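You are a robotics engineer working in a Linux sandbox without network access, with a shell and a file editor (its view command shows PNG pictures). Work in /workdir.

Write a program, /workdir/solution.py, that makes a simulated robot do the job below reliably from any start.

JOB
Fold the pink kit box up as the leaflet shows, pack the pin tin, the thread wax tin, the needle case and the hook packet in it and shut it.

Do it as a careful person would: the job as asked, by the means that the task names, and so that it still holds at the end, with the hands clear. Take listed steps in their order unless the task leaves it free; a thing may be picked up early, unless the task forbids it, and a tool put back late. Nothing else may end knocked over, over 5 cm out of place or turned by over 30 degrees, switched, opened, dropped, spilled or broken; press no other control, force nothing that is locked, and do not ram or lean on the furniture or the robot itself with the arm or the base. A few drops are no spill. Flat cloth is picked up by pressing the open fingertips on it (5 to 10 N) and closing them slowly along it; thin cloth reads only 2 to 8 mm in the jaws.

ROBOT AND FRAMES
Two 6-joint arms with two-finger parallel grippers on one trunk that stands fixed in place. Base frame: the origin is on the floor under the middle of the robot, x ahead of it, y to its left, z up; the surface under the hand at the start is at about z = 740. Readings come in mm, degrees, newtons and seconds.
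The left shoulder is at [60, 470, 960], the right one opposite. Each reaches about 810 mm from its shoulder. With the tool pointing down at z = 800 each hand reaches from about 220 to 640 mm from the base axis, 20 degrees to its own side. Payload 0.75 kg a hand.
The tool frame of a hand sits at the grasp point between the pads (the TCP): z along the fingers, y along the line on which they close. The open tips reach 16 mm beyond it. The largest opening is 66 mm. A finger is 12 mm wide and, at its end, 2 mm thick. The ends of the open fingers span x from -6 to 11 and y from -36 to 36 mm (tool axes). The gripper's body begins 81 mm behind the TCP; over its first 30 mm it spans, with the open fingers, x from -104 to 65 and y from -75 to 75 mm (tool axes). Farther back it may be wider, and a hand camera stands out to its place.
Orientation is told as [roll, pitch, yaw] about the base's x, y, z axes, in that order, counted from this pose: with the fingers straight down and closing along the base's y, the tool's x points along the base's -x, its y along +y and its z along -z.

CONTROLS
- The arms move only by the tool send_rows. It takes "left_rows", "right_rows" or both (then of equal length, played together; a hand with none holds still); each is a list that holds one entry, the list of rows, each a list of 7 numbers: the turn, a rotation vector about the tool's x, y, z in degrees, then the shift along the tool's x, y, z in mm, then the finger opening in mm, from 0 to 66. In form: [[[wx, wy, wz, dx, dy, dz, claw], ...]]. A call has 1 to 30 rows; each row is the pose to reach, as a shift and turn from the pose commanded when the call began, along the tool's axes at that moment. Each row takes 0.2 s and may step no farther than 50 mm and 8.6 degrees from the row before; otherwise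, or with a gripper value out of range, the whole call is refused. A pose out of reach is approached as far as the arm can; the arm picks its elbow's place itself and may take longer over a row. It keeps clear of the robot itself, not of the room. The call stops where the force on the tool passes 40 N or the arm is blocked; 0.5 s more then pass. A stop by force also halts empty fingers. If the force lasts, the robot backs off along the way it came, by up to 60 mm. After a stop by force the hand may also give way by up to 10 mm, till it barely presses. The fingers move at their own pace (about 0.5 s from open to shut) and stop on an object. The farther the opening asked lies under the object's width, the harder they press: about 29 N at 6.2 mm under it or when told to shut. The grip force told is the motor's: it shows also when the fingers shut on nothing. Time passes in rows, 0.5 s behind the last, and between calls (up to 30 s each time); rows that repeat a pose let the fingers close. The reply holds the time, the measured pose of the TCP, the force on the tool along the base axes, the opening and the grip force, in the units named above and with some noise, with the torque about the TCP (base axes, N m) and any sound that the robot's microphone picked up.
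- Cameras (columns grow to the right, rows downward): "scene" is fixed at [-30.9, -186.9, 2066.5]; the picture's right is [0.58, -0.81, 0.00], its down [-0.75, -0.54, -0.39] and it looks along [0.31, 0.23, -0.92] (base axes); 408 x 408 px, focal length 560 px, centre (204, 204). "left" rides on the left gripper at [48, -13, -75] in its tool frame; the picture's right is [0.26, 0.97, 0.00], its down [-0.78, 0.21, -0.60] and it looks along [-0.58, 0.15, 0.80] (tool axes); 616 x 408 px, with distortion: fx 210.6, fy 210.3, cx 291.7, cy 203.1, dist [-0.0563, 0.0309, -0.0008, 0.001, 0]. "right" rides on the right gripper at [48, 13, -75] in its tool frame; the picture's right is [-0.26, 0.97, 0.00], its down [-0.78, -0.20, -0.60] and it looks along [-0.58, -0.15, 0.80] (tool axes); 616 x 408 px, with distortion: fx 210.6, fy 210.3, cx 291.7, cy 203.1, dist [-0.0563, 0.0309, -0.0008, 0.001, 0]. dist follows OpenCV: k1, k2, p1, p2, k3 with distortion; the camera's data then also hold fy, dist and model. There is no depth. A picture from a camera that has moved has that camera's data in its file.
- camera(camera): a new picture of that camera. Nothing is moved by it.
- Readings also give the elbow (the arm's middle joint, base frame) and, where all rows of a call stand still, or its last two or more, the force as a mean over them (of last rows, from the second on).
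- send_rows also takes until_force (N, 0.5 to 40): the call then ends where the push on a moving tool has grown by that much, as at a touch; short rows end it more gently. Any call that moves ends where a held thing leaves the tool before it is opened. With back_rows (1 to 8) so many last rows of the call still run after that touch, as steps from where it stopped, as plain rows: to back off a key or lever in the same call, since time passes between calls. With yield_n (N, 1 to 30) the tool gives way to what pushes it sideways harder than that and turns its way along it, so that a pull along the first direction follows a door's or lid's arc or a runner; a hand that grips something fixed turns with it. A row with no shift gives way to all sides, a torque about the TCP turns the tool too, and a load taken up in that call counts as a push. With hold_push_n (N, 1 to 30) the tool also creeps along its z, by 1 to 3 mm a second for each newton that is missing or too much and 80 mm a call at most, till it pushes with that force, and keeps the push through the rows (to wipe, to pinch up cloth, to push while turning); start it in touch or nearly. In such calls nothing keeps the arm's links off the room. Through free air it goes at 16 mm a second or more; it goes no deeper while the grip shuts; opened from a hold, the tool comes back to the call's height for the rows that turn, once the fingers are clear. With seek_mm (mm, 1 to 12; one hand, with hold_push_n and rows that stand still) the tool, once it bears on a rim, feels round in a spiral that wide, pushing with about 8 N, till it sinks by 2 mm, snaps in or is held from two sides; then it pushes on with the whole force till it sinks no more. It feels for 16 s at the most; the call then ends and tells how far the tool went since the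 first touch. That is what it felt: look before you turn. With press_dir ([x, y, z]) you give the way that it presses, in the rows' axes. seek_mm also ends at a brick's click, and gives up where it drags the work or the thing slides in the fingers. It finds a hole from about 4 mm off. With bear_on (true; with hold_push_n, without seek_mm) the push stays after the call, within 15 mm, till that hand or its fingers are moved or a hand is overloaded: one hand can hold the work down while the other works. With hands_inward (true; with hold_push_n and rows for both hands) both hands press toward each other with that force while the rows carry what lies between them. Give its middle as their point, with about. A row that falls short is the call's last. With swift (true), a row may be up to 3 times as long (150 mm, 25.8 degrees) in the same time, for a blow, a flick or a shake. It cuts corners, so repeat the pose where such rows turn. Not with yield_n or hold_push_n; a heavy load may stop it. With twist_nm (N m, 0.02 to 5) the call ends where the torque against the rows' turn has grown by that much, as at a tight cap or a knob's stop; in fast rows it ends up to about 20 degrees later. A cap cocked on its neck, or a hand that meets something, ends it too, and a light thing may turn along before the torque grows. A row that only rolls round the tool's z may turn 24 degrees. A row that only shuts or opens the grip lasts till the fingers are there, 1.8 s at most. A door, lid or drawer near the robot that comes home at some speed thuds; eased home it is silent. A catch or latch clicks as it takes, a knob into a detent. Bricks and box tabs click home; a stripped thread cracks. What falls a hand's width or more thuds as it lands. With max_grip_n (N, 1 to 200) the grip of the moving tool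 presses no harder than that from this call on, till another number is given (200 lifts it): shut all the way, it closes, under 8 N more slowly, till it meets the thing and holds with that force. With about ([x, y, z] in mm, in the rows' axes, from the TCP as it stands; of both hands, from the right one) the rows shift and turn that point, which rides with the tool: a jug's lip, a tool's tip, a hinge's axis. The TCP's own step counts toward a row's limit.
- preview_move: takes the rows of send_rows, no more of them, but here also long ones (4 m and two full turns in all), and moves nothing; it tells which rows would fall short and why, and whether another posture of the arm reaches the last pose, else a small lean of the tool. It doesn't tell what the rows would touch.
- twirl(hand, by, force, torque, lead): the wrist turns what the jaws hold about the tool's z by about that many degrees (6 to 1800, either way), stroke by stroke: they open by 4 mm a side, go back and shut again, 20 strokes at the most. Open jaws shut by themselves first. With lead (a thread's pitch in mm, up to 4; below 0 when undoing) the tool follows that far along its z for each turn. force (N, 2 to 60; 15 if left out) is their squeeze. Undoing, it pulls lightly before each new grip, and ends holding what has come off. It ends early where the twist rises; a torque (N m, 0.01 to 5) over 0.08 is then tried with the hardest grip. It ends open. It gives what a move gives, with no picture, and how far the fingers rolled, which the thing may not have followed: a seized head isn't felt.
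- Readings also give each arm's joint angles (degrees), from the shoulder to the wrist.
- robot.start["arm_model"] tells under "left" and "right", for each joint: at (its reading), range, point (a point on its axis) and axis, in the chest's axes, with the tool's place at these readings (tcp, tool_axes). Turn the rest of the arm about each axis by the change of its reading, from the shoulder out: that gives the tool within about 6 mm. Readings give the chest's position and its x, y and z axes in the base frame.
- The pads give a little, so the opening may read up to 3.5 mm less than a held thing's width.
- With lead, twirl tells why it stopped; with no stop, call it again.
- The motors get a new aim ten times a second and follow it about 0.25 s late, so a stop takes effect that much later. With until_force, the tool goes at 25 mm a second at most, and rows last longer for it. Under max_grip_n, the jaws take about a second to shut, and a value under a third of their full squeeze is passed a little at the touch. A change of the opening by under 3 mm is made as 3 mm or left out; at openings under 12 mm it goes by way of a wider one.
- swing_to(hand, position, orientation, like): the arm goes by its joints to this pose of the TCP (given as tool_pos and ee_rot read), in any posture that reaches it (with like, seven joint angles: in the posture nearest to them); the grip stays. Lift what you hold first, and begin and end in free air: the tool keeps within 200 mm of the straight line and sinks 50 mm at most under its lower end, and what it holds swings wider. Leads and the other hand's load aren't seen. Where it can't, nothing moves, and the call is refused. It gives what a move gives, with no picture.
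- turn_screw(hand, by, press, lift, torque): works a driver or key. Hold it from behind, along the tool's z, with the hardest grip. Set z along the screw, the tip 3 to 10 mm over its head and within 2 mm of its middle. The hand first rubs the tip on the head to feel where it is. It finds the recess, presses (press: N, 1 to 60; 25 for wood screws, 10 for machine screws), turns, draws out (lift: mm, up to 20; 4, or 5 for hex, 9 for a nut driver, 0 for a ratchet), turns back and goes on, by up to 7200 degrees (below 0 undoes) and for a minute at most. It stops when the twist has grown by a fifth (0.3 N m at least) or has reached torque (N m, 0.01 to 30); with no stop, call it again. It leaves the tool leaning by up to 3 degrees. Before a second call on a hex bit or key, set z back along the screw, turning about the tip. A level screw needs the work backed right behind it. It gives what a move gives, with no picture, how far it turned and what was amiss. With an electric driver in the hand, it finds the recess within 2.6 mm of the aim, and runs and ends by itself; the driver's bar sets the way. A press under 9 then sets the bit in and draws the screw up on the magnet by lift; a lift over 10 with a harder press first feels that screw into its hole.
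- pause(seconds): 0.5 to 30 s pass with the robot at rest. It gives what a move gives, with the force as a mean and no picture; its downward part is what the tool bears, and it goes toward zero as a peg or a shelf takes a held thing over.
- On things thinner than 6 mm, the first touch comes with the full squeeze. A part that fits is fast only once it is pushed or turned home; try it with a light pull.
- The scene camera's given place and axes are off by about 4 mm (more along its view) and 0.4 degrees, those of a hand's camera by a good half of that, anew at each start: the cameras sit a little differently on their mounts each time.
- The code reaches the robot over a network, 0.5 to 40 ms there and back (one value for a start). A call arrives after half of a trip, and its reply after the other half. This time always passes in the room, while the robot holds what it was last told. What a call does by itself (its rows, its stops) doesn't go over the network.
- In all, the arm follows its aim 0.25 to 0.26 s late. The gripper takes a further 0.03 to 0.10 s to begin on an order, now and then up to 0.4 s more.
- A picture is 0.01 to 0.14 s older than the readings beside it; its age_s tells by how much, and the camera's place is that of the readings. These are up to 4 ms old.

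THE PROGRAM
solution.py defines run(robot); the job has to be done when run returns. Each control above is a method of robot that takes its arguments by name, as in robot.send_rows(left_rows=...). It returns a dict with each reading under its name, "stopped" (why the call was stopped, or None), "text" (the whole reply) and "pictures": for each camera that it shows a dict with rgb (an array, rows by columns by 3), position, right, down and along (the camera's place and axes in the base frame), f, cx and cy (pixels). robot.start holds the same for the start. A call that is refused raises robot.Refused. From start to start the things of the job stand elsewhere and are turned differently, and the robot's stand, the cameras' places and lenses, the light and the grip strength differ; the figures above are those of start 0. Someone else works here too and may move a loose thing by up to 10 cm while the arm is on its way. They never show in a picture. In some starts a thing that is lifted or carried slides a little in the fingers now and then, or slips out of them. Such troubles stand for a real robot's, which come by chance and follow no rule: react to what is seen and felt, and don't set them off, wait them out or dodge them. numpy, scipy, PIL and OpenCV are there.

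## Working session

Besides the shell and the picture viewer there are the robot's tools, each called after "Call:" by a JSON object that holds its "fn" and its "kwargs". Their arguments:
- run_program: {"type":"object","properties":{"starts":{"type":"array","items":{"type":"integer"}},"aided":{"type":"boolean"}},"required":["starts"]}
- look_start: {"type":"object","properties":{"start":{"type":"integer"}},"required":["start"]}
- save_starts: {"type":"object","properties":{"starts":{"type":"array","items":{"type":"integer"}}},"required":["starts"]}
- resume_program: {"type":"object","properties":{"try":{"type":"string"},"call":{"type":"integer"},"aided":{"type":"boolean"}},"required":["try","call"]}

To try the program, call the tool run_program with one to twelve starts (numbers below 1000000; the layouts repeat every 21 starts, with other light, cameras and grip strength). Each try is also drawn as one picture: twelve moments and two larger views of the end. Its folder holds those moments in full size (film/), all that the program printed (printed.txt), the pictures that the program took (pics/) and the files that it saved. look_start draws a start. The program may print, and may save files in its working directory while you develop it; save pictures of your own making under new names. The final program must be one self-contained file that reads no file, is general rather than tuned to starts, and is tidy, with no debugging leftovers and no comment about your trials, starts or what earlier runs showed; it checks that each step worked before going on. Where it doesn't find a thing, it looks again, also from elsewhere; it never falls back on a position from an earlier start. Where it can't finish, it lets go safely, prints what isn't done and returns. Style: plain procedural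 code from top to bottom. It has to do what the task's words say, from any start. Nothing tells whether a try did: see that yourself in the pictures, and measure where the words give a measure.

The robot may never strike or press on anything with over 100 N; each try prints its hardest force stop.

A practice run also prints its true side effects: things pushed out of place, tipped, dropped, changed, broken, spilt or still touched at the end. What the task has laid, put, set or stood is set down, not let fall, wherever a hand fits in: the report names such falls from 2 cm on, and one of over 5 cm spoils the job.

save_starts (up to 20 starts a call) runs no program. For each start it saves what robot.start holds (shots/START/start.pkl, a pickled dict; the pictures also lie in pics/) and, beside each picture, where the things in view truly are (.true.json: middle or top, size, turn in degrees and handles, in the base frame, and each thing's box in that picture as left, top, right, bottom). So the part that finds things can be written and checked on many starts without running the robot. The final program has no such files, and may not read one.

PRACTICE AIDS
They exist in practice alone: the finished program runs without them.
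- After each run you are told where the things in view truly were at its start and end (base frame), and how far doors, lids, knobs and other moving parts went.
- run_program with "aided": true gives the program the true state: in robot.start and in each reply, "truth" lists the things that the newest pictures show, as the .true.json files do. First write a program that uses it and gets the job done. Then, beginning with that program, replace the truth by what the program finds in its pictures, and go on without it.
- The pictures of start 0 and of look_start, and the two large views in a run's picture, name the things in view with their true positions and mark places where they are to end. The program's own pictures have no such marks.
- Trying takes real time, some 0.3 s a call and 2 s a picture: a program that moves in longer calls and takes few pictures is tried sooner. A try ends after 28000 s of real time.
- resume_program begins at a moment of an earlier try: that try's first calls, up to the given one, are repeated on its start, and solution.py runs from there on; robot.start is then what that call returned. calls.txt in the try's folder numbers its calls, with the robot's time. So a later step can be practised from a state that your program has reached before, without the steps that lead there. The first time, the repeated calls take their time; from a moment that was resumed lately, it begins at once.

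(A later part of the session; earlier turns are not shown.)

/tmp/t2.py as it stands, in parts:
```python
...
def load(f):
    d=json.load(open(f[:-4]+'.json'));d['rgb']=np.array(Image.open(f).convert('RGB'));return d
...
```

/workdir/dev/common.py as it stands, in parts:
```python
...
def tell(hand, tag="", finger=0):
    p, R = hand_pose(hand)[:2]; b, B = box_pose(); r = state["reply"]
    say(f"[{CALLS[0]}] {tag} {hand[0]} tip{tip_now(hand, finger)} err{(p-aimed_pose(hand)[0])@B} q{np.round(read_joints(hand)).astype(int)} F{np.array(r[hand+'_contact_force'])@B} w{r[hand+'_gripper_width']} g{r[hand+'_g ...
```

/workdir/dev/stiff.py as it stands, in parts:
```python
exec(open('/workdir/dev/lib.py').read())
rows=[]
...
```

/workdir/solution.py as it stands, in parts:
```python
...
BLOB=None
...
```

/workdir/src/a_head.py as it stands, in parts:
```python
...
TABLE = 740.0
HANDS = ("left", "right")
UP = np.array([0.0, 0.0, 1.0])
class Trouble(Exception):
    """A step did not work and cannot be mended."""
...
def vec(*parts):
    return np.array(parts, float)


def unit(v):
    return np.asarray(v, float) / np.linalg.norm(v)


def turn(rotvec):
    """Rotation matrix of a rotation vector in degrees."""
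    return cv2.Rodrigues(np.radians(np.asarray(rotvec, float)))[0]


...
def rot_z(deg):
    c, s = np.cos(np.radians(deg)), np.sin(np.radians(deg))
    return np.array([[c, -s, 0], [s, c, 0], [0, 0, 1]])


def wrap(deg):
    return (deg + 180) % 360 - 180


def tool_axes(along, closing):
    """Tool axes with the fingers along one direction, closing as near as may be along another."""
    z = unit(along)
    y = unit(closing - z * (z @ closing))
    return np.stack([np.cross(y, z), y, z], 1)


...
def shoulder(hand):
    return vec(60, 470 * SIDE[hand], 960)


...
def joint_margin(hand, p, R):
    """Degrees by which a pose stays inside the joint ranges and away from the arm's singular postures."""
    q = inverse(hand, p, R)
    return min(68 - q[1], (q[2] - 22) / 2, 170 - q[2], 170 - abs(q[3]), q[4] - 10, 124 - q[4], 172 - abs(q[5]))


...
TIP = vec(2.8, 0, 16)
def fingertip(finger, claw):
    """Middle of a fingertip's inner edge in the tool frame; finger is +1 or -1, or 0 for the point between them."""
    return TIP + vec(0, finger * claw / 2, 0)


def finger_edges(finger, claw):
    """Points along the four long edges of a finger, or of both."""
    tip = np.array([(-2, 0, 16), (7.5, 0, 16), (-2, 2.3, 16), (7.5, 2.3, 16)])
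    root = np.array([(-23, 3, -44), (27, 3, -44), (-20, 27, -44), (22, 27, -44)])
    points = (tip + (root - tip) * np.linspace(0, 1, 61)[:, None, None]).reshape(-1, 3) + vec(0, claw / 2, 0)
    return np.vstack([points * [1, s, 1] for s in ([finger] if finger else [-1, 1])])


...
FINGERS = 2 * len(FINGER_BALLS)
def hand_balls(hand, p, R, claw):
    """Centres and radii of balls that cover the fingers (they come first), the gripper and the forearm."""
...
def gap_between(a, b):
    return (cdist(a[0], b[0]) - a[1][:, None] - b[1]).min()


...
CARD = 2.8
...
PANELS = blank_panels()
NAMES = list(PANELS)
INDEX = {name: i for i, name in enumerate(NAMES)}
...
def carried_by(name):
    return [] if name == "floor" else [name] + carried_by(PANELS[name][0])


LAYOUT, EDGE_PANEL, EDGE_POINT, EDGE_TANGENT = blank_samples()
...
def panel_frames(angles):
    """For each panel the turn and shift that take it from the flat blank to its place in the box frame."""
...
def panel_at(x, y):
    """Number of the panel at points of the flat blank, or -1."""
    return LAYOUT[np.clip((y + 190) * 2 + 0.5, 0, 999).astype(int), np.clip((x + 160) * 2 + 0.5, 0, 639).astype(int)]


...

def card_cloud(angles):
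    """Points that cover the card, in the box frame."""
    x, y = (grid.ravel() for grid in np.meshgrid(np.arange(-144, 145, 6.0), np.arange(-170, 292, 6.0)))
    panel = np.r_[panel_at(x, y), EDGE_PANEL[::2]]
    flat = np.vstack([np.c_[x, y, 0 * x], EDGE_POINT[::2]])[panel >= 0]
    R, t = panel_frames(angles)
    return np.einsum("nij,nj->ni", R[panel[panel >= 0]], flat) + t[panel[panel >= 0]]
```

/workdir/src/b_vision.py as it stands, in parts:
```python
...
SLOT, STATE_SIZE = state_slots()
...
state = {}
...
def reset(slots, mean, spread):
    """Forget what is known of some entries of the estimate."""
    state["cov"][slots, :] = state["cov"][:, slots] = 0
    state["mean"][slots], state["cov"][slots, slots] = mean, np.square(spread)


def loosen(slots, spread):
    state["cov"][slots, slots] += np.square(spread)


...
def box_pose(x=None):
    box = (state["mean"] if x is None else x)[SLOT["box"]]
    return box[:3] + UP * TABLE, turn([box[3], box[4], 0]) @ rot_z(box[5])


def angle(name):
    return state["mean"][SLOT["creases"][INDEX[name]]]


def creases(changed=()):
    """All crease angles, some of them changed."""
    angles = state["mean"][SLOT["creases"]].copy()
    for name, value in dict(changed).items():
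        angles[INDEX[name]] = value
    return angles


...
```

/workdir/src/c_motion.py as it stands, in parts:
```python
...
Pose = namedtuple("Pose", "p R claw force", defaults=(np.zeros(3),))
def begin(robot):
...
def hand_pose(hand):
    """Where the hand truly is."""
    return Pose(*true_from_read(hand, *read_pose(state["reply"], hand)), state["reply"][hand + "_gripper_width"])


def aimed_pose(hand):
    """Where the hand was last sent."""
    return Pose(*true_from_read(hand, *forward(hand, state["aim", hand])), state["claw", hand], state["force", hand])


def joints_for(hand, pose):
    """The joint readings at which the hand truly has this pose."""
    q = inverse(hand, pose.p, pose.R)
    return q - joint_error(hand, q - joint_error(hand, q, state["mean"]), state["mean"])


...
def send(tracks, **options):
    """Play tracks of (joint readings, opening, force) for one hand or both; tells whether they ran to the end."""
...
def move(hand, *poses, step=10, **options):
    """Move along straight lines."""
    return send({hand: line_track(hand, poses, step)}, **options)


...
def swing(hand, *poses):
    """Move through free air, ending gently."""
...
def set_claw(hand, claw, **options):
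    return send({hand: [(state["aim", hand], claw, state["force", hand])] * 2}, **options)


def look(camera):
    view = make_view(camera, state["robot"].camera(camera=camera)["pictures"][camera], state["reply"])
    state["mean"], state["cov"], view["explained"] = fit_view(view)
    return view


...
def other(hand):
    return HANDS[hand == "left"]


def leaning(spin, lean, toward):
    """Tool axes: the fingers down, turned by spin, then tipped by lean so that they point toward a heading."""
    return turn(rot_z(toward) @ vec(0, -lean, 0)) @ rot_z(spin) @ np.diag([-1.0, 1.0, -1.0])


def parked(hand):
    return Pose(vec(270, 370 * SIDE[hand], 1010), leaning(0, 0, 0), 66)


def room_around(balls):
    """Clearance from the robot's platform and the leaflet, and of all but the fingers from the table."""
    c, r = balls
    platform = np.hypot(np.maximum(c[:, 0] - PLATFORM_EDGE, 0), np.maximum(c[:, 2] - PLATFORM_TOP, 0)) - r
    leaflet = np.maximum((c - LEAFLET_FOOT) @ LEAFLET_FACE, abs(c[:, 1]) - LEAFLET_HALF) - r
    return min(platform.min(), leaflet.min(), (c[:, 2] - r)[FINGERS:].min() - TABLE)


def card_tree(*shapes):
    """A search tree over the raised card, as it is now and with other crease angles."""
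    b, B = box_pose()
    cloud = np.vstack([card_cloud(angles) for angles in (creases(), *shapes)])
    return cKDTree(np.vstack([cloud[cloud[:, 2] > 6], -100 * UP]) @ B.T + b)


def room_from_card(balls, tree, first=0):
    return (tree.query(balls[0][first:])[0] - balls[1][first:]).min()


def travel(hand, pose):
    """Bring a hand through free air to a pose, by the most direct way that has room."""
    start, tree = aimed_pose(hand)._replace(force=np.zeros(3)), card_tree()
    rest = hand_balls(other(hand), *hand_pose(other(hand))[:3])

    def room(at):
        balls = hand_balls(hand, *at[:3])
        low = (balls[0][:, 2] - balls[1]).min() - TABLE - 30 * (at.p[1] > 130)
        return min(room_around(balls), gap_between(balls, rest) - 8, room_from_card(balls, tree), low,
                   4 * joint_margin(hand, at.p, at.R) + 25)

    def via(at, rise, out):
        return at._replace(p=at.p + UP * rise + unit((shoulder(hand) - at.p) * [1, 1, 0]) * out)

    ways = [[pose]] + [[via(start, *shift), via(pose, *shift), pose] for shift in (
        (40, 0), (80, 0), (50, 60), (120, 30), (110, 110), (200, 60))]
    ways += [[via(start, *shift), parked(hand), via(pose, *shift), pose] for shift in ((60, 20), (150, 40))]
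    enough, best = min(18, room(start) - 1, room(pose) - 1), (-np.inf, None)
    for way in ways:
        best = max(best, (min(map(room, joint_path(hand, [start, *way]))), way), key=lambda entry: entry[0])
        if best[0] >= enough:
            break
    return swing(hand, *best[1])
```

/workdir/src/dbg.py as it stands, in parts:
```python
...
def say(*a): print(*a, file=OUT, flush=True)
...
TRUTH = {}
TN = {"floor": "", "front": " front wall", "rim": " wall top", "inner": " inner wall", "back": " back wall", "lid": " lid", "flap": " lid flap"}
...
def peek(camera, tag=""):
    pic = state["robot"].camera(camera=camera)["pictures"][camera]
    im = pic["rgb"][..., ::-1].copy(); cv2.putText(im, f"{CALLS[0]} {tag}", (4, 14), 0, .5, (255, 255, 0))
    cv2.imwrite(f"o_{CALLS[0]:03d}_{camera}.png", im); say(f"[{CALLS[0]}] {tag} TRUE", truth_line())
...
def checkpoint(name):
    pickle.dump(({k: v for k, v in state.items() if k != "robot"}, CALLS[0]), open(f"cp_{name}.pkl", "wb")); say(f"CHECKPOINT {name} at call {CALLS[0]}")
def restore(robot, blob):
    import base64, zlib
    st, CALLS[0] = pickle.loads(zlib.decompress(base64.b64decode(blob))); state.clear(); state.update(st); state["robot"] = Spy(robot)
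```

```bash
cd /workdir; cat src/dbg.py dev/common.py dev/mk.py dev/sheet.py dev/lib.py; cat dev/e.py | tail -90
```

```text
import pickle, time, copy, warnings
warnings.simplefilter("ignore")
np.set_printoptions(precision=1, suppress=True, linewidth=200)
OUT = open("dbg.txt", "w")
def say(*a): print(*a, file=OUT, flush=True)
CALLS = [0]
TRUTH = {}
TN = {"floor": "", "front": " front wall", "rim": " wall top", "inner": " inner wall", "back": " back wall", "lid": " lid", "flap": " lid flap"}
for s_, n_ in ((-1, " left"), (1, " right")):
    TN.update({("side", s_): n_ + " side", ("front ear", s_): n_ + " front ear", ("back ear", s_): n_ + " back ear", ("wing", s_): n_ + " lid wing"})
def short(n): return n if isinstance(n, str) else n[0][0] + n[0].split()[-1][0:2] + "-+"[n[1] > 0]
class Spy:
    def __init__(s, r): s.r = r; s.start = r.start; s.Refused = r.Refused; s.note(r.start)
    def note(s, r):
        if r.get("truth"):
            TRUTH.clear(); TRUTH.update({t["name"]: t for t in r["truth"]})
    def __getattr__(s, n):
        def f(**k):
            CALLS[0] += 1
            r = getattr(s.r, n)(**k); s.note(r)
            extra = [l for l in r["text"].split("\n") if not l.startswith(("time_s", "left_", "right_", "chest", "left joints", "right joints", "taken", "stops so far"))]
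            if extra: say("  [%d]" % CALLS[0], " | ".join(extra))
            return r
        return f
def truth_line():
    b = TRUTH.get("pink kit box")
    return (f"{b['centre']} {b['yaw']} t{b['tilt']} " if b else "") + " ".join(f"{short(n)}={TRUTH['pink kit box' + TN[n]]['now']:.0f}" for n in NAMES[1:] if "pink kit box" + TN[n] in TRUTH and abs(TRUTH['pink kit box' + TN[n]]['now']) > .5)
def est_line():
    return f"{state['mean'][SLOT['box']][[0,1,5]]} " + " ".join(f"{short(n)}={angle(n):.0f}" for n in NAMES[1:] if abs(angle(n)) > .5)
def tell(hand, tag=""):
    p, R = hand_pose(hand); b, B = box_pose(); r = state["reply"]
    say(f"[{CALLS[0]}] {tag} {hand} tcp{(p-b)@B} err{(p-aimed_pose(hand)[0])@B} q{np.round(read_joints(hand)).astype(int)} F{np.array(r[hand+'_contact_force'])@B} w{r[hand+'_gripper_width']} g{r[hand+'_grip_force']}")
def project(view, X):
    o, C = camera_pose(view); Y = (np.atleast_2d(X) - o) @ C
    uv = cv2.projectPoints(Y, np.zeros(3), np.zeros(3), *lens(view["picture"]))[0].reshape(-1, 2)
    uv[(Y[:, 2] < 5) | (abs(Y[:, :2] / Y[:, 2:]).max(1) > 2.2)] = -99
    return uv
def overlay(view, name):
    im = view["picture"]["rgb"][..., ::-1].copy(); b, B = box_pose(); o, C = camera_in_box(view, state["mean"])
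    _, pts, _, _ = model_outline(panel_frames(state["mean"][SLOT["creases"]]), o, C, view["picture"]["f"])
    if len(pts):
        for u, v in project(view, pts @ B.T + b):
            if 0 <= u < im.shape[1] - 1 and 0 <= v < im.shape[0] - 1: im[int(round(v)), int(round(u))] = (0, 255, 255)
    cv2.putText(im, name, (4, 14), 0, .5, (255, 255, 0))
    cv2.imwrite(f"o_{CALLS[0]:03d}_{view['camera']}.png", im)
def peek(camera, tag=""):
    pic = state["robot"].camera(camera=camera)["pictures"][camera]
    im = pic["rgb"][..., ::-1].copy(); cv2.putText(im, f"{CALLS[0]} {tag}", (4, 14), 0, .5, (255, 255, 0))
    cv2.imwrite(f"o_{CALLS[0]:03d}_{camera}.png", im); say(f"[{CALLS[0]}] {tag} TRUE", truth_line())
_look = look
def look(camera, *a, **k):
    v = _look(camera, *a, **k); overlay(v, str(CALLS[0]))
    say(f"[{CALLS[0]}] look {camera} {v['explained']}/{len(v['edges'][0])} EST {est_line()}  TRUE {truth_line()}")
    return v
def checkpoint(name):
    pickle.dump(({k: v for k, v in state.items() if k != "robot"}, CALLS[0]), open(f"cp_{name}.pkl", "wb")); say(f"CHECKPOINT {name} at call {CALLS[0]}")
def restore(robot, blob):
    import base64, zlib
    st, CALLS[0] = pickle.loads(zlib.decompress(base64.b64decode(blob))); state.clear(); state.update(st); state["robot"] = Spy(robot)


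def calibrate(robot):
    begin(robot); state["robot"] = Spy(robot)
    t = TRUTH["pink kit box"]; state["mean"][SLOT["box"]] = [*t["centre"][:2], 0, 0, 0, t["yaw"]]
    known = {h: fit_fingers(h, robot.start["pictures"][h], 66) for h in HANDS}
    for c in ("scene", "left", "right"):
        v = make_view(c, robot.start["pictures"][c], robot.start); state["mean"], state["cov"], n = fit_view(v); say(c, n, len(v["edges"][0]), est_line())
    for h in HANDS: swing(h, parked(h))
    look("scene")
    for h in HANDS:
        s = SIDE[h]; c = vec(420, 100 * s, 0)
        for d, z, yaw, lean, tw in (((0, 0), 900, 0, 10, 180), ((0, -40 * s), 850, -70 * s, 30, -90 * s), ((40, 0), 840, -120 * s, 12, 180), ((-20, -40*s), 850, 30 * s, 35, -40 * s), ((0, 20*s), 820, -60 * s, 0, 0)):
            swing(h, Pose(c + vec(*d, z), leaning(yaw, lean, tw), 66)); v = look(h)
            known[h] = known[h] or fit_fingers(h, v["picture"], 66)
        swing(h, parked(h))
        for k in ("offset", "mount", "sag"): say(h, known[h], k, state["mean"][SLOT[h, k]].round(2).tolist(), np.sqrt(np.diag(state["cov"]))[SLOT[h, k]].round(2).tolist())
def tip_now(h, finger):
    p, R, w, _ = hand_pose(h); b, B = box_pose()
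    return np.r_[((p + R @ fingertip(finger, w) - b) @ B)[:2], (finger_edges(finger, w) @ R[2]).min() + p[2] - 740]
def tell(hand, tag="", finger=0):
    p, R = hand_pose(hand)[:2]; b, B = box_pose(); r = state["reply"]
    say(f"[{CALLS[0]}] {tag} {hand[0]} tip{tip_now(hand, finger)} err{(p-aimed_pose(hand)[0])@B} q{np.round(read_joints(hand)).astype(int)} F{np.array(r[hand+'_contact_force'])@B} w{r[hand+'_gripper_width']} g{r[hand+'_grip_force']}")
"""usage: mk.py exp.py [checkpoint.pkl]  -> solution.py"""
import sys,glob,base64,zlib,pickle
s=''.join(open(f).read() for f in sorted(glob.glob('src/?_*.py')))+open('src/dbg.py').read()
if len(sys.argv)>2:
    st,n=pickle.load(open(sys.argv[2],'rb'));st['reply']={k:v for k,v in st['reply'].items() if k not in('pictures','truth')}
    s+='BLOB=%r\n'%base64.b64encode(zlib.compress(pickle.dumps((st,n))));print('resume at call',n)
else: s+='BLOB=None\n'
open('solution.py','w').write(s+open(sys.argv[1]).read())
"""usage: sheet.py run [first last] [cols] -> view/a.png"""
import sys,glob,cv2,numpy as np
d=sorted(glob.glob(f'runs/{sys.argv[1]}*'))[-1];a=sys.argv[2:]
fs=sorted(glob.glob(d+'/o_*.png'),key=lambda f:int(f.split('/')[-1].split('_')[1]));num=lambda f:int(f.split('/')[-1].split('_')[1])
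if a and ',' in a[0]: fs=[f for f in fs if str(num(f)) in a[0].split(',')];a=[0,0]+a[1:]
elif a: fs=[f for f in fs if int(a[0])<=num(f)<=int(a[1])]
c=int(a[2]) if len(a)>2 else 3;s=float(a[3]) if len(a)>3 else .8
ims=[cv2.imread(f) for f in fs];ims=[np.pad(i,((0,0),(0,616-i.shape[1]),(0,0))) for i in ims]
while len(ims)%c: ims.append(ims[0]*0)
cv2.imwrite('view/a.png',cv2.resize(np.vstack([np.hstack(ims[i:i+c]) for i in range(0,len(ims),c)]),None,fx=s,fy=s,interpolation=cv2.INTER_AREA if s<1 else cv2.INTER_CUBIC));print(len(fs))
import glob,pickle,sys
exec(''.join(open(f).read() for f in sorted(glob.glob('/workdir/src/?_*.py'))))
np.set_printoptions(precision=2,suppress=True,linewidth=200)
def jac(h,q):
    p,R=forward(h,q);J=np.zeros((6,6))
    for j in range(6):
        p1,R1=forward(h,q+1e-3*(np.arange(6)==j));J[:,j]=np.r_[(p1-p)/1000,np.radians(rotvec(R1@R.T))]/np.radians(1e-3)
    return J

def calibrate(robot):
    begin(robot); state["robot"] = Spy(robot)
    t = TRUTH["pink kit box"]; state["mean"][SLOT["box"]] = [*t["centre"][:2], 0, 0, 0, t["yaw"]]
    known = {h: fit_fingers(h, robot.start["pictures"][h], 66) for h in HANDS}
    for c in ("scene", "left", "right"):
        v = make_view(c, robot.start["pictures"][c], robot.start); state["mean"], state["cov"], n = fit_view(v); say(c, n, len(v["edges"][0]), est_line())
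    for h in HANDS: swing(h, parked(h))
    look("scene")
    for h in HANDS:
        s = SIDE[h]; c = vec(420, 100 * s, 0)
        for d, z, yaw, lean, tw in (((0, 0), 900, 0, 10, 180), ((0, -40 * s), 850, -70 * s, 30, -90 * s), ((40, 0), 840, -120 * s, 12, 180), ((-20, -40*s), 850, 30 * s, 35, -40 * s), ((0, 20*s), 820, -60 * s, 0, 0)):
            swing(h, Pose(c + vec(*d, z), leaning(yaw, lean, tw), 66)); v = look(h)
            known[h] = known[h] or fit_fingers(h, v["picture"], 66)
        swing(h, parked(h))
        for k in ("offset", "mount", "sag"): say(h, known[h], k, state["mean"][SLOT[h, k]].round(2).tolist(), np.sqrt(np.diag(state["cov"]))[SLOT[h, k]].round(2).tolist())
def tip_now(h, finger):
    p, R, w, _ = hand_pose(h); b, B = box_pose()
    return np.r_[((p + R @ fingertip(finger, w) - b) @ B)[:2], (finger_edges(finger, w) @ R[2]).min() + p[2] - 740]
def tell(hand, tag="", finger=0):
    p, R = hand_pose(hand)[:2]; b, B = box_pose(); r = state["reply"]
    say(f"[{CALLS[0]}] {tag} {hand[0]} tip{tip_now(hand, finger)} err{(p-aimed_pose(hand)[0])@B} q{np.round(read_joints(hand)).astype(int)} F{np.array(r[hand+'_contact_force'])@B} w{r[hand+'_gripper_width']} g{r[hand+'_grip_force']}")
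def scoop_poses(s, u, R, f, N, down, fwd, top):
    out = vec(s, 0, 0); W = 56
    P = [tip_at(vec(s * 151, u, 0), R, f, W, -4 * UP), tip_at(vec(s * 144.4, u, 0), R, f, W, -down * UP - 4 * out), tip_at(vec(s * 144.4, u, 0), R, f, W, -down * UP - fwd * out)]
    P.append(P[-1])
    for a in np.arange(3, top + 1, 4):
        rad, nor = out * np.cos(np.radians(a)) + UP * np.sin(np.radians(a)), -out * np.sin(np.radians(a)) + UP * np.cos(np.radians(a))
        P.append(tip_at(vec(s * 96.4, u, 0) + 48 * rad, R, f, W, -N * rad + min(a / 16, 1) * 3.4 * nor))
    return P
def run(robot):
    calibrate(robot); checkpoint("cal")
    s, u = -1, 0
    for lean, tilt in ((15, 0), (25, 0), (35, 0), (25, 15)):
        opts = [(0, (f, tl), [scoop_poses(s, u, scoop_axes(vec(s, 0, 0), lean, tl, f), f, 8, 6, 10, 15)[k] for k in (0, -1)]) for f in (-1, 1) for tl in {tilt, -tilt}]
        h, (f, tl), (spot, RH), room = team(opts, [(0, 10), (25, 10)], [])
        say("PLAN", lean, tilt, h, f, tl, spot, rotvec(RH), room)
        R = scoop_axes(vec(s, 0, 0), lean, tl, f)
        hold_down(other(h), spot, RH); tell(other(h), "hold")
        for N, down, fwd in ((6, 6, 8), (9, 6, 11), (13, 8, 14), (9, 12, 14)):
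            travel(h, tip_at(vec(s * 153, u, 25), R, f, 56))
            loosen(SLOT["box"], [4, 4, 0, 0, 0, 2]); reset(SLOT["creases"][[INDEX["side", s]]], 0, 2); look(h)
            P = scoop_poses(s, u, R, f, N, down, fwd, 15)
            move(h, tip_at(vec(s * 152, u, 5), R, f, 56), P[0], step=6); tell(h, "down", f)
            move(h, *P[1:4], step=4); tell(h, "edge", f)
            move(h, *P[4:]); tell(h, f"N{N} d{down}", f); peek(h)
            move(h, tip_at(vec(s * 155, u, 16), R, f, 56))
        travel(h, parked(h)); let_up(other(h))
```

View /workdir/start0/pics/000_scene.png

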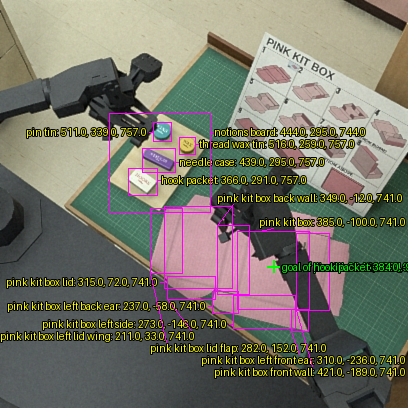

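```bash
cd /workdir; ls view runs runs/017_start9 | head -120; python3 -c "
import json
d=json.load(open('shots/9/pics/000_scene.true.json'))
for t in d['things']: print(t)
"; ls shots/9/pics
```

```text
runs:
002_start0
003_start9
004_start9
005_start9
006_start9
007_start3
007_start9
008_start9
009_start9
010_start9
011_start9
012_start9
013_start9
014_start9
015_start9
016_start9
017_start9

runs/017_start9:
calls.txt
cp_cal.pkl
dbg.txt
film
film.png
o_003_scene.png
o_005_left.png
o_007_left.png
o_009_left.png
o_011_left.png
o_013_left.png
o_016_right.png
o_018_right.png
o_020_right.png
o_022_right.png
o_024_right.png
o_030_right.png
o_034_right.png
o_037_right.png
o_041_right.png
o_044_right.png
o_048_right.png
o_051_right.png
o_055_right.png
o_063_right.png
o_067_right.png
o_070_right.png
o_074_right.png
o_077_right.png
o_081_right.png
o_084_right.png
o_088_right.png
o_096_right.png
o_100_right.png
o_103_right.png
o_107_right.png
o_110_right.png
o_114_right.png
o_117_right.png
o_121_right.png
o_129_left.png
o_133_left.png
o_136_left.png
o_140_left.png
o_143_left.png
o_147_left.png
o_150_left.png
o_154_left.png
pics
printed.txt
solution.py

view:
a.png
cal005.pkl
pts.npy
r0.png
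s0.png
scenes_a.png
scenes_b.png
{'name': 'pink kit box', 'centre': [448.0, -71.0, 741.0], 'size': [193.0, 143.0, 3.0], 'yaw': 0.0, 'tilt': 0, 'foot_top_z': [740.0, 743.0], 'box': [239, 166, 296, 241]}
{'name': 'pin tin', 'centre': [528.0, 374.0, 757.0], 'size': [50.0, 49.0, 18.0], 'yaw': -88.0, 'tilt': 0, 'foot_top_z': [748.0, 766.0], 'box': [85, 156, 106, 172]}
{'name': 'pink kit box inside', 'top': [448.0, -69.0, 743.0], 'size': [166.0, 106.0], 'yaw': 0.0}
{'name': 'thread wax tin', 'centre': [532.0, 294.0, 757.0], 'size': [44.0, 43.0, 18.0], 'yaw': -88.0, 'tilt': 0, 'foot_top_z': [748.0, 766.0], 'box': [118, 153, 136, 172]}
{'name': 'needle case', 'centre': [455.0, 331.0, 757.0], 'size': [85.0, 28.0, 18.0], 'yaw': -84.0, 'tilt': 0, 'foot_top_z': [748.0, 766.0], 'box': [92, 184, 127, 197]}
{'name': 'hook packet', 'centre': [382.0, 328.0, 757.0], 'size': [65.0, 40.0, 18.0], 'yaw': -93.0, 'tilt': 0, 'foot_top_z': [748.0, 766.0], 'box': [93, 209, 122, 228]}
{'name': 'notions board', 'centre': [460.0, 331.0, 744.0], 'size': [160.0, 240.0, 8.0], 'yaw': -88.0, 'tilt': 0, 'foot_top_z': [740.0, 748.0], 'box': [75, 145, 144, 237]}
{'name': 'pink kit box left side', 'centre': [328.0, -71.0, 741.0], 'moves': 'turns', 'axis': [0.0, 1.0, 0.0], 'pivot': [352.0, -71.0, 741.0], 'now': 0.0, 'shut_open': [90.0, 0.0], 'box': [238, 239, 294, 261]}
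{'name': 'pink kit box left back ear', 'centre': [328.0, 25.0, 741.0], 'handles': [[338.0, 45.0, 741.0]], 'moves': 'turns', 'axis': [1.0, 0.0, 0.0], 'pivot': [327.0, -2.0, 741.0], 'now': 0.0, 'shut_open': [90.0, 0.0], 'box': [216, 239, 239, 257]}
{'name': 'pink kit box lid flap', 'centre': [449.0, 201.0, 741.0], 'handles': [[449.0, 214.0, 741.0]], 'moves': 'turns', 'axis': [1.0, 0.0, 0.0], 'pivot': [449.0, 182.0, 741.0], 'now': 0.0, 'shut_open': [90.0, 0.0], 'box': [151, 165, 171, 231]}
{'name': 'pink kit box left lid wing', 'centre': [339.0, 119.0, 741.0], 'handles': [[325.0, 130.0, 741.0]], 'moves': 'turns', 'axis': [0.0, 1.0, 0.0], 'pivot': [357.0, 116.0, 741.0], 'now': 0.0, 'shut_open': [90.0, 0.0], 'box': [168, 233, 216, 251]}
{'name': 'pink kit box left front ear', 'centre': [328.0, -168.0, 741.0], 'handles': [[337.0, -191.0, 741.0]], 'moves': 'turns', 'axis': [-1.0, 0.0, 0.0], 'pivot': [327.0, -139.0, 741.0], 'now': -0.0, 'shut_open': [90.0, 0.0], 'box': [294, 253, 315, 261]}
{'name': 'pink kit box back wall', 'centre': [449.0, 25.0, 741.0], 'moves': 'turns', 'axis': [1.0, 0.0, 0.0], 'pivot': [449.0, 1.0, 741.0], 'now': -0.0, 'shut_open': [90.0, 0.0], 'box': [218, 165, 241, 238]}
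{'name': 'pink kit box lid', 'centre': [449.0, 115.0, 741.0], 'moves': 'turns', 'axis': [1.0, 0.0, 0.0], 'pivot': [449.0, 49.0, 741.0], 'now': 0.0, 'shut_open': [90.0, 0.0], 'box': [165, 163, 222, 236]}
{'name': 'pink kit box front wall', 'centre': [448.0, -167.0, 741.0], 'moves': 'turns', 'axis': [-1.0, 0.0, 0.0], 'pivot': [448.0, -143.0, 741.0], 'now': -0.0, 'shut_open': [90.0, 0.0], 'box': [296, 169, 315, 226]}
{'name': 'pink kit box wall top', 'centre': [448.0, -194.0, 741.0], 'moves': 'turns', 'axis': [-1.0, 0.0, 0.0], 'pivot': [448.0, -191.0, 741.0], 'now': -0.0, 'shut_open': [90.0, 0.0], 'box': [315, 171, 318, 226]}
000_left.json
000_left.png
000_left.true.json
000_right.json
000_right.png
000_right.true.json
000_scene.json
000_scene.png
000_scene.true.json
```

```bash
cd /workdir; python3 - <<'E'
import re
s=open('src/a_head.py').read()
a=s.index('\n\n\ndef card_cloud')
s=s[:a]+'''

def card_cloud(angles, without=()):
    """Points that cover the card, but for some panels, in the box frame."""
    x, y = (grid.ravel() for grid in np.meshgrid(np.arange(-144, 145, 6.0), np.arange(-170, 292, 6.0)))
    panel = np.r_[panel_at(x, y), EDGE_PANEL[::2]]
    keep = ~np.isin(panel, [-1] + [INDEX[name] for name in without])
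    R, t = panel_frames(angles)
    return np.einsum("nij,nj->ni", R[panel[keep]], np.vstack([np.c_[x, y, 0 * x], EDGE_POINT[::2]])[keep]) + t[panel[keep]]


def panel_point(angles, name, spot):
    """Where a spot of the flat blank lies in the box frame, and the axes of its panel."""
    R, t = (part[INDEX[name]] for part in panel_frames(angles))
    return R @ vec(*spot, 0) + t, R
'''
open('src/a_head.py','w').write(s)
s=open('src/c_motion.py').read()
s=s.replace('''def card_tree(*shapes):
    """A search tree over the raised card, as it is now and with other crease angles."""
    b, B = box_pose()
    cloud = np.vstack([card_cloud(angles) for angles in (creases(), *shapes)])
    return cKDTree(np.vstack([cloud[cloud[:, 2] > 6], -100 * UP]) @ B.T + b)


def room_from_card(balls, tree, first=0):
    return (tree.query(balls[0][first:])[0] - balls[1][first:]).min()
''','''def card_tree(shapes, without=()):
    """A search tree over the raised card at some sets of crease angles."""
    b, B = box_pose()
    cloud = np.vstack([card_cloud(angles, without) for angles in shapes])
    return cKDTree(np.vstack([cloud[cloud[:, 2] > 6], -100 * UP]) @ B.T + b)


def room_from_card(balls, tree, first=0):
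    return (tree.query(balls[0][first:])[0] - balls[1][first:]).min()
''').replace("card_tree()","card_tree([creases()])")
s=s.replace('''    return swing(hand, *best[1])
''','''    if best[0] < min(enough, 0):
        raise Trouble(f"the {hand} hand finds no free way")
    return swing(hand, *best[1])


def park(*hands):
    for hand in hands or HANDS:
        if np.linalg.norm(aimed_pose(hand).p - parked(hand).p) > 15:
            travel(hand, parked(hand))
''')
open('src/c_motion.py','w').write(s)
E
cat > src/d_strokes.py <<'E'


# ---------------------------------------------------------------- strokes
# A stroke's poses are made in the box frame, so that they follow each new look at the box.

SPRING_BACK = 16.0
CREASE_MOMENT = 1.2
HOLDING_FORCE = 15.0
Plan = namedtuple("Plan", "worth room hand choice hold balls")


def from_box(pose, place=None):
    b, B = place or box_pose()
    return Pose(b + B @ pose.p, B @ pose.R, pose.claw, B @ pose.force)


def stroke(hand, *poses, step=10):
    return move(hand, *map(from_box, poses), step=step)


def raised(pose, rise):
    return pose._replace(p=pose.p + UP * rise, force=np.zeros(3))


def withdrawn(pose, way):
    return pose._replace(p=pose.p - pose.R[:, 2] * way, force=np.zeros(3))


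def tip_at(point, R, finger, claw, force=np.zeros(3)):
    """The pose with a fingertip over a point and its lowest corner at that point's height."""
    p = point - R @ fingertip(finger, claw)
    p[2] = point[2] - (finger_edges(finger, claw) @ R[2]).min()
    return Pose(p, R, claw, force)


def touching(angles, name, spot, R, finger, claw, push):
    """The pose in which a finger pushes on a panel's outer face, its tip over a spot of the blank."""
    point, F = panel_point(angles, name, spot)
    points = (finger_edges(finger, claw) - fingertip(finger, claw)) @ R.T @ F + vec(*spot, 0)
    depth = np.max(points[panel_at(points[:, 0], points[:, 1]) == INDEX[name], 2], initial=0)
    return Pose(point - F[:, 2] * (CARD / 2 + depth) - R @ fingertip(finger, claw), R, claw, push * F[:, 2])


def pinching(angles, name, spot, way, flip, claw):
    """The pose with the fingers on both faces of a panel, pointing along a way of the blank, their tips at a spot."""
    point, F = panel_point(angles, name, spot)
    R = F @ tool_axes(vec(*way, 0), flip * UP)
    return Pose(point - R @ TIP, R, claw)


def rate(hand, options, obstacles, count):
    """The best of some options (cost, choice, poses) for one hand; each pose has its trees for body and fingers."""
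    plans = []
    for cost, choice, poses in options:
        poses = [from_box(pose) for pose in poses]
        room, filled = min(25, 2 * min(joint_margin(hand, pose.p, pose.R) for pose in poses) + 6), []
        for pose, (body, fingers) in zip(poses, obstacles):
            if room > -10:
                filled.append(hand_balls(hand, *pose[:3]))
                room = min(room, room_around(filled[-1]) + 5, room_from_card(filled[-1], body, FINGERS) + 5,
                           2 * room_from_card(filled[-1], fingers) + 12)
        if room > -10:
            plans.append(Plan(room - cost, room, hand, choice, None, tuple(map(np.concatenate, zip(*filled)))))
    return sorted(plans, key=lambda plan: -plan.worth)[:count]


def press_options(hand, spots):
    """Ways to press shut fingertips on spots of the flat card, the first spots and the upright ways first."""
    b, B = box_pose()
    heading = np.degrees(np.arctan2(*((b - shoulder(hand)) @ B)[1::-1]))
    for k, spot in enumerate(spots):
        for lean, toward in [(0, 0)] + list(product((15, 25, 35, 45), (-60, -30, 0, 30, 60))):
            for spin in range(0, 360, 45):
                pose = tip_at(vec(*spot, CARD), leaning(spin, lean, heading + toward), 0, 0)
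                yield k + lean / 15, pose, [pose]


def plan_stroke(options, shapes, touched, spots=(), hands=HANDS):
    """Choose a hand and an option, and for the other hand a way to hold the card down on one of the spots."""
    obstacles = [(card_tree([shape]), card_tree([shape], touched)) for shape in shapes]
    swept, plans = card_tree([creases(), *shapes]), []
    for hand in hands:
        works = rate(hand, options, obstacles, 16)
        if not spots:
            plans += works
        elif works:
            for work, hold in product(works, rate(other(hand), press_options(other(hand), spots), [(swept, swept)], 150)):
                room = min(work.room, hold.room, 0.7 * gap_between(work.balls, hold.balls))
                cost = work.room - work.worth + hold.room - hold.worth
                plans.append(work._replace(worth=room - cost, room=room, hold=hold.choice))
    return max(plans, key=lambda plan: plan.worth, default=None)


def hold_down(hand, pose, force=HOLDING_FORCE):
    """Press shut fingertips on the flat card."""
    travel(hand, from_box(raised(pose, 60)))
    stroke(hand, raised(pose, 8), pose._replace(force=-5 * UP))
    move(hand, hand_pose(hand)._replace(claw=0, force=-force * UP))


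def let_up(hand, rise=60):
    here = hand_pose(hand)._replace(claw=state["claw", hand])
    move(hand, here, raised(here, rise), step=15)


# ---------------------------------------------------------------- lifting a panel off the mat

SCOOP_CLAW = 56.0
Scoop = namedtuple("Scoop", "crease panel edge width along")


def scoop_shape(scoop, bend):
    """Crease angles while the edge is lifted: the creases between it and the one that folds give a little."""
    _, hinge, out, _ = PANELS[scoop.crease]
    length = (vec(*scoop.edge) - hinge) @ out
    changed = {name: angle(name) + min(bend, SPRING_BACK) * (vec(*scoop.edge) - PANELS[name][1]) @ out / length
               for name in carried_by(scoop.panel)[:-len(carried_by(scoop.crease))]}
    return creases({**changed, scoop.crease: bend})


def scoop_pose(scoop, bend, lean, finger):
    """A leaning finger's inner face carries the edge up, at first by friction and later from beneath."""
    _, hinge, out, _ = PANELS[scoop.crease]
    out, shape = vec(*out, 0), scoop_shape(scoop, bend)
    R = turn(np.cross(UP, out) * lean) @ tool_axes(-UP, finger * out)
    edge, F = panel_point(shape, scoop.panel, scoop.edge)
    chord = vec((edge - vec(*hinge, 0)) @ out, edge[2] - CARD / 2)
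    slope, lift = np.degrees(np.arctan2(chord[1], chord[0])), CREASE_MOMENT * scoop.width / np.linalg.norm(chord)
    radial, normal = unit(chord) @ [out, UP], unit(chord) @ [UP, -out]
    force = lift * min(bend / SPRING_BACK, 1) * normal - np.interp(slope + lean, [45, 75], [scoop.along, 0]) * radial
    under = np.interp(slope + lean, [58, 85], [0, 12])
    if under == 0:
        return tip_at(edge - F[:, 2] * CARD / 2, R, finger, SCOOP_CLAW, force)
    return touching(shape, scoop.panel, scoop.edge - under * out[:2], R, finger, SCOOP_CLAW, 0)._replace(force=force)


def plan_scoop(scoop, top, spots):
    bends = (0, top / 2, top)
    options = [(abs(lean - 28) / 4, (lean, finger), [scoop_pose(scoop, bend, lean, finger) for bend in bends])
               for lean in (15, 20, 25, 30, 35) for finger in (-1, 1)]
    touched = [name for name in NAMES if scoop.crease in carried_by(name)]
    return plan_stroke(options, [scoop_shape(scoop, bend) for bend in bends], touched, spots)


def catch_edge(hand, scoop, lean, finger):
    """Slide a fingertip over the mat until it bears on the edge of the card."""
    out, at = vec(*PANELS[scoop.crease][2], 0), scoop_pose(scoop, 0, lean, finger)
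    outside = at._replace(p=at.p + 8 * out)
    travel(hand, from_box(raised(outside, 25)))
    loosen(SLOT["box"], [4, 4, 0, 0, 0, 2])
    look(hand)
    stroke(hand, raised(outside, 5), outside._replace(force=-4 * UP), step=6)
    pressing = at._replace(force=-12 * UP - (scoop.along + 5) * out)
    stroke(hand, at._replace(force=-12 * UP - 4 * out), pressing, pressing, step=4)
E
cat > dev/plan1.py <<'E'
exec(open('/workdir/dev/lib.py').read())
import time
class Rb: pass
r=Rb(); r.start=pickle.load(open('/workdir/shots/9/start.pkl','rb')); begin(r)
def put(x,y,yaw): state['mean'][SLOT['box']]=[x,y,0,0,0,yaw]
def setc(d): state['mean'][SLOT['creases']]=0; state['mean'][SLOT['creases']]=creases(d)
def show(p):
    if p is None: return '-'
    h='' if p.hold is None else ' hold %s l%.0f'%((p.hold.p+p.hold.R@TIP)[:2].round().astype(int),np.degrees(np.arccos(-p.hold.R[2,2])))
    return '%.0f/%.0f %s %s%s'%(p.worth,p.room,p.hand[0],p.choice,h)
def extent():
    b,B=box_pose(); c=card_cloud(creases())@B.T+b; return c.min(0)[:2].round().astype(int),c.max(0)[:2].round().astype(int)
E
cat > /tmp/p.py <<'E'
exec(open('/workdir/dev/plan1.py').read())
for place in [(340,-110,0),(370,-110,0),(400,-110,0),(430,-110,0),(380,-110,-20),(400,-110,-20),(340,-20,180),(400,-20,180),(430,-20,180),(340,-100,180),(420,-100,180),(390,-30,200)]:
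    put(*place); setc({}); t=time.time(); out=[]
    for s in (-1,1):
        sc=Scoop(("side",s),("side",s),(s*144.4,0),136.6,9)
        out.append(show(plan_scoop(sc,80,[(0,0),(-s*40,0)])))
    print(place,*extent(),' | '.join(out),round(time.time()-t,1))
E
python3 /tmp/p.py
```

```text
(340, -110, 0) [ 196 -284] [484 182] - | 13/19 r (15, 1) hold [-40   0] l25 0.4
(370, -110, 0) [ 226 -284] [514 182] - | -7/-2 r (15, 1) hold [0 0] l25 0.3
(400, -110, 0) [ 256 -284] [544 182] -6/-1 r (15, -1) hold [0 0] l35 | - 0.5
(430, -110, 0) [ 286 -284] [574 182] 8/12 r (25, 1) hold [0 0] l45 | - 0.4
(380, -110, -20) [ 210 -301] [582 190] - | 19/25 r (15, 1) hold [-40   0] l25 0.3
(400, -110, -20) [ 230 -301] [602 190] 5/9 l (15, 1) hold [40  0] l0 | 9/14 r (15, 1) hold [0 0] l35 0.6
(340, -20, 180) [ 196 -312] [484 154] - | - 0.1
(400, -20, 180) [ 256 -312] [544 154] - | -6/-1 l (15, -1) hold [-40   0] l15 0.6
(430, -20, 180) [ 286 -312] [574 154] - | 13/19 r (20, 1) hold [-40   0] l45 0.6
(340, -100, 180) [ 196 -392] [484  74] 10/15 r (15, 1) hold [40  0] l15 | - 0.3
(420, -100, 180) [ 276 -392] [564  74] - | 3/8 r (20, 1) hold [0 0] l45 0.5
(390, -30, 200) [ 219 -330] [592 161] - | -6/-1 r (15, -1) hold [0 0] l25 0.5
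```

```bash
cd /workdir; cat > /tmp/p.py <<'E'
exec(open('/workdir/dev/plan1.py').read())
base=int(sys.argv[1])
res={-1:[],1:[]}
for dyaw in (-30,-20,-10,0,10,20,30):
  for x in (340,360,380,400,420,440,455):
    for y in ((-200,-160,-120) if base==0 else (-140,-100,-60,-20)):
        place=(x,y,base+dyaw); put(*place); setc({}); lo,hi=extent()
        if lo[0]<196 or hi[0]>606 or hi[1]>178 or lo[1]<-450: continue
        for s in (-1,1):
            sc=Scoop(("side",s),("side",s),(s*144.4,0),136.6,9)
            p=plan_scoop(sc,80,[(0,0),(-s*40,0)])
            if p: res[s].append((p.worth,place,lo,hi,show(p)))
for s in res:
    print('side',s)
    for r in sorted(res[s],key=lambda r:-r[0])[:9]: print(*r[1:])
E
python3 /tmp/p.py 0 > /tmp/a.txt & python3 /tmp/p.py 180 > /tmp/b.txt; wait; cat /tmp/a.txt /tmp/b.txt
```

```text
side -1
(440, -120, 0) [ 296 -294] [584 172] 5/9 r (30, 1) hold [40  0] l45
(420, -120, 0) [ 276 -294] [564 172] 4/9 r (20, 1) hold [0 0] l45
(420, -160, 20) [ 218 -351] [591 140] 4/7 r (30, 1) hold [0 0] l45
(400, -160, 20) [ 198 -351] [571 140] 2/9 r (15, -1) hold [40  0] l45
(455, -120, 0) [ 311 -294] [599 172] -1/4 r (30, 1) hold [40  0] l45
(440, -160, 10) [ 270 -344] [599 141] -2/2 r (30, -1) hold [0 0] l45
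(420, -160, 10) [ 250 -344] [579 141] -2/1 r (30, -1) hold [0 0] l45
(400, -160, -20) [ 230 -351] [602 140] -5/-4 l (25, 1) hold [0 0] l0
(400, -160, 10) [ 230 -344] [559 141] -6/1 r (15, -1) hold [40  0] l45
side 1
(340, -160, 0) [ 196 -334] [484 132] 20/25 r (20, 1) hold [-40   0] l35
(360, -160, -10) [ 201 -344] [530 140] 20/25 r (20, -1) hold [-40   0] l35
(380, -160, -20) [ 210 -351] [582 140] 18/23 r (25, 1) hold [-40   0] l35
(340, -120, 0) [ 196 -294] [484 172] 16/22 r (15, 1) hold [-40   0] l25
(360, -160, 0) [ 216 -334] [504 132] 15/22 r (15, 1) hold [-40   0] l35
(380, -160, -10) [ 221 -344] [550 140] 15/21 r (15, 1) hold [-40   0] l35
(400, -160, -20) [ 230 -351] [602 140] 14/20 r (20, 1) hold [-40   0] l35
(340, -200, 0) [ 196 -374] [484  92] 11/15 r (30, 1) hold [-40   0] l45
(400, -160, -10) [ 241 -344] [570 140] 10/17 r (15, 1) hold [-40   0] l35
side -1
(400, -140, 160) [ 198 -440] [570  51] 17/23 r (15, 1) hold [40  0] l35
(340, -140, 180) [ 196 -432] [484  34] 15/22 r (15, 1) hold [40  0] l35
(380, -140, 170) [ 210 -440] [539  44] 15/21 r (15, 1) hold [40  0] l35
(360, -140, 180) [ 216 -432] [504  34] 13/20 r (15, 1) hold [40  0] l35
(340, -100, 180) [ 196 -392] [484  74] 10/15 r (15, 1) hold [40  0] l15
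(420, -140, 160) [ 218 -440] [590  51] 6/12 r (15, 1) hold [0 0] l45
(400, -100, 160) [ 198 -400] [570  91] 5/11 r (15, 1) hold [40  0] l15
(400, -140, 170) [ 230 -440] [559  44] 4/9 r (15, 1) hold [0 0] l35
(360, -140, 190) [ 201 -441] [530  44] 3/9 r (15, 1) hold [0 0] l35
side 1
(440, -60, 170) [ 270 -360] [599 124] 22/25 l (25, -1) hold [-40   0] l15
(440, -60, 180) [ 296 -352] [584 114] 22/25 l (25, -1) hold [-40   0] l15
(455, -60, 180) [ 311 -352] [599 114] 21/25 l (30, -1) hold [-40   0] l35
(440, -20, 170) [ 270 -320] [599 164] 20/24 l (25, -1) hold [-40   0] l35
(420, -100, 160) [ 218 -400] [590  91] 19/25 l (15, -1) hold [-40   0] l25
(420, -20, 160) [ 218 -320] [590 171] 19/25 l (15, -1) hold [-40   0] l25
(455, -20, 180) [ 311 -312] [599 154] 19/24 l (35, -1) hold [-40   0] l35
(440, -100, 170) [ 270 -400] [599  84] 19/20 l (30, -1) hold [-40   0] l0
(420, -60, 160) [ 218 -360] [590 131] 18/22 l (20, 1) hold [-40   0] l15
```

```bash
cd /workdir; cat > /tmp/p.py <<'E'
exec(open('/workdir/dev/plan1.py').read())
res=[];s=-1;u=int(sys.argv[1])
for dyaw in (-20,-10,0,10,20,30):
  for x in (390,400,410,420,440,455):
    for y in (-200,-170,-140,-115):
        place=(x,y,dyaw); put(*place); setc({}); lo,hi=extent()
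        if lo[0]<196 or hi[0]>606 or hi[1]>178 or lo[1]<-450: continue
        sc=Scoop(("side",s),("side",s),(s*144.4,u),136.6,9)
        p=plan_scoop(sc,80,[(0,0),(-s*40,0),(0,-u*.8),(40,-u*.8)])
        if p: res.append((p.worth,place,lo,hi,show(p)))
print(u)
for r in sorted(res,key=lambda r:-r[0])[:7]: print(*r[1:])
E
python3 /tmp/p.py 50 > /tmp/a.txt & python3 /tmp/p.py -50 > /tmp/b.txt; wait; cat /tmp/a.txt /tmp/b.txt
```

```text
50
(455, -115, 0) [ 311 -289] [599 177] 22/23 l (30, -1) hold [40  0] l0
(440, -115, 0) [ 296 -289] [584 177] 21/24 l (25, -1) hold [0 0] l25
(400, -140, -20) [ 230 -331] [602 160] 20/25 l (15, 1) hold [40  0] l15
(420, -140, -10) [ 261 -324] [590 160] 19/23 l (20, 1) hold [0 0] l25
(400, -170, -20) [ 230 -361] [602 130] 16/19 l (20, 1) hold [0 0] l25
(410, -140, -10) [ 251 -324] [580 160] 15/20 l (15, 1) hold [0 0] l25
(420, -115, 0) [ 276 -289] [564 177] 14/19 l (15, -1) hold [40  0] l15
-50
(440, -115, 0) [ 296 -289] [584 177] 20/25 r (25, 1) hold [ 0 40] l35
(455, -115, 0) [ 311 -289] [599 177] 20/25 r (30, 1) hold [ 0 40] l35
(420, -140, 10) [ 250 -324] [579 161] 17/25 r (15, -1) hold [ 0 40] l35
(440, -140, 10) [ 270 -324] [599 161] 17/22 r (30, 1) hold [ 0 40] l35
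(440, -140, 0) [ 296 -314] [584 152] 14/19 r (30, 1) hold [ 0 40] l35
(420, -140, 20) [ 218 -331] [591 160] 13/19 r (35, 1) hold [ 0 40] l35
(410, -140, 10) [ 240 -324] [569 161] 12/20 r (15, -1) hold [ 0 40] l35
```

```bash
cd /workdir; cat >> src/d_strokes.py <<'E'


# ---------------------------------------------------------------- moving the box

def placed(x, y, yaw):
    return vec(x, y, TABLE), rot_z(yaw)


def way_to(goal):
    """Places of the box from where it is to a goal (x, y, yaw)."""
    now = state["mean"][SLOT["box"][[0, 1, 5]]]
    shift = np.r_[goal[:2] - now[:2], wrap(goal[2] - now[2])]
    n = int(max(np.linalg.norm(shift[:2]) / 10, abs(shift[2]) / 2.5)) + 1
    return [now + shift * k / n for k in range(n + 1)]


def box_is_near(place, spread):
    reset(SLOT["box"][[0, 1, 5]], place, [spread, spread, spread / 2])
E
cat dev/common.py > dev/e.py; cat >> dev/e.py <<'E'
def cheat():
    state["mean"][SLOT["creases"][1:]] = [TRUTH["pink kit box" + TN[n]]["now"] if "pink kit box" + TN[n] in TRUTH else angle(n) for n in NAMES[1:]]
def plan_line(p):
    h='' if p.hold is None else ' hold %s l%.0f'%((p.hold.p+p.hold.R@TIP)[:2].round().astype(int),np.degrees(np.arccos(-p.hold.R[2,2])))
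    return 'PLAN %.0f/%.0f %s %s%s'%(p.worth,p.room,p.hand[0],p.choice,h)
def drag(goal):
    way = way_to(goal); tree = card_tree([creases()]); ob = [(tree, tree)]
    spots = {"right": [(0, -30)], "left": [(0, 180)]}
    hold = {h: rate(h, press_options(h, spots[h]), ob, 1)[0].choice for h in HANDS}
    for h in HANDS: hold_down(h, hold[h], 8); tell(h, "press")
    tracks = {h: [(joints_for(h, p), 0, p.force) for p in (from_box(hold[h]._replace(force=-8 * UP), placed(*pl))._replace() for pl in way)] for h in HANDS}
    send(tracks); box_is_near(way[-1], 10)
    for h in HANDS: tell(h, "dragged")
    for h in HANDS: let_up(h)
    look("right"); look("left"); park()
def do_side(s, us):
    name = ("side", s)
    plans = [(plan_scoop(sc, 80, [(0, -sc.edge[1] * .6), (-s * 40, -sc.edge[1] * .6), (0, 0), (-s * 40, 0)]), sc) for sc in (Scoop(name, name, (s * 144.4, u), 136.6, 9) for u in us)]
    plan, sc = max((p for p in plans if p[0]), key=lambda p: p[0].worth); say(plan_line(plan), sc.edge)
    h = plan.hand; lean, f = plan.choice
    hold_down(other(h), plan.hold); tell(other(h), "hold")
    for attempt in range(3):
        catch_edge(h, sc, lean, f); tell(h, "edge", f)
        stroke(h, *[scoop_pose(sc, a, lean, f) for a in range(3, 32, 4)]); tell(h, "31", f); peek(h)
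        if state["reply"][h + "_grip_force"] > 1.5 or TRUTH["pink kit box" + TN[name]]["now"] > 10: break
        let_up(h, 20)
    stroke(h, *[scoop_pose(sc, a, lean, f) for a in range(35, 60, 4)]); tell(h, "59", f); peek(h)
    stroke(h, *[scoop_pose(sc, a, lean, f) for a in range(63, 88, 4)]); tell(h, "87", f); peek(h)
    back = scoop_pose(sc, 60, lean, f)._replace(force=np.zeros(3))
    stroke(h, back, withdrawn(back, 50))
    reset(SLOT["creases"][[INDEX[name]]], 70, 8); loosen(SLOT["box"], [4, 4, 0, 0, 0, 2]); look(h)
    park(h); let_up(other(h)); park()
def twist_side(s, goal):
    name = ("side", s); cheat()
    shapes = [creases(), creases({name: 108})]
    P = lambda angles, c, claw: pinching(angles, name, (s * 118, c[0]), (-s * np.cos(np.radians(c[1])), np.sin(np.radians(c[1]))), c[2], claw)
    options = [(abs(c[0]) / 10 + abs(c[1]) / 5, c, [P(sh, c, 30) for sh in shapes]) for c in product((0, -40, 40), (0, -20, 20, -35, 35), (-1, 1))]
    plan = plan_stroke(options, shapes, [name]); say(plan_line(plan)); h, c = plan.hand, plan.choice
    travel(h, from_box(withdrawn(P(creases(), c, 34), 55))); look(h); cheat()
    stroke(h, P(creases(), c, 34)); tell(h, "around"); set_claw(h, 0); tell(h, "pinch"); peek(h)
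    a = angle(name)
    for b in (90, 100, 106, 90):
        stroke(h, *[P(creases({name: x}), c, 0) for x in np.linspace(a, b, 5)[1:]]); a = b; tell(h, f"twist {b}"); peek(h)
    if goal is not None:
        way = way_to(goal); at = P(creases({name: 90}), c, 0)
        move(h, *[from_box(at, placed(*pl)) for pl in way]); box_is_near(way[-1], 5); tell(h, "slid"); peek(h)
    set_claw(h, 30); stroke(h, withdrawn(P(creases({name: 90}), c, 30), 70)); reset(SLOT["creases"][[INDEX[name]]], 90, 5); look(h); park()
def run(robot):
    restore(robot, BLOB)
    drag(vec(440, -125, 0)); checkpoint("drag")
    do_side(-1, [50]); checkpoint("s1")
    twist_side(-1, vec(365, -160, -10)); checkpoint("t1")
    do_side(1, [0, -50, 50]); checkpoint("s2")
    twist_side(1, vec(370, -120, 0)); checkpoint("t2")
E
python3 - <<'E'
s=open('/workdir/dev/e.py').read()
a=s.index('def cheat');b=s.index('def drag')
open('/workdir/dev/common.py','a').write(s[a:b])
E
python3 dev/mk.py dev/e.py runs/017_start9/cp_cal.pkl
```

```text
resume at call 25
```

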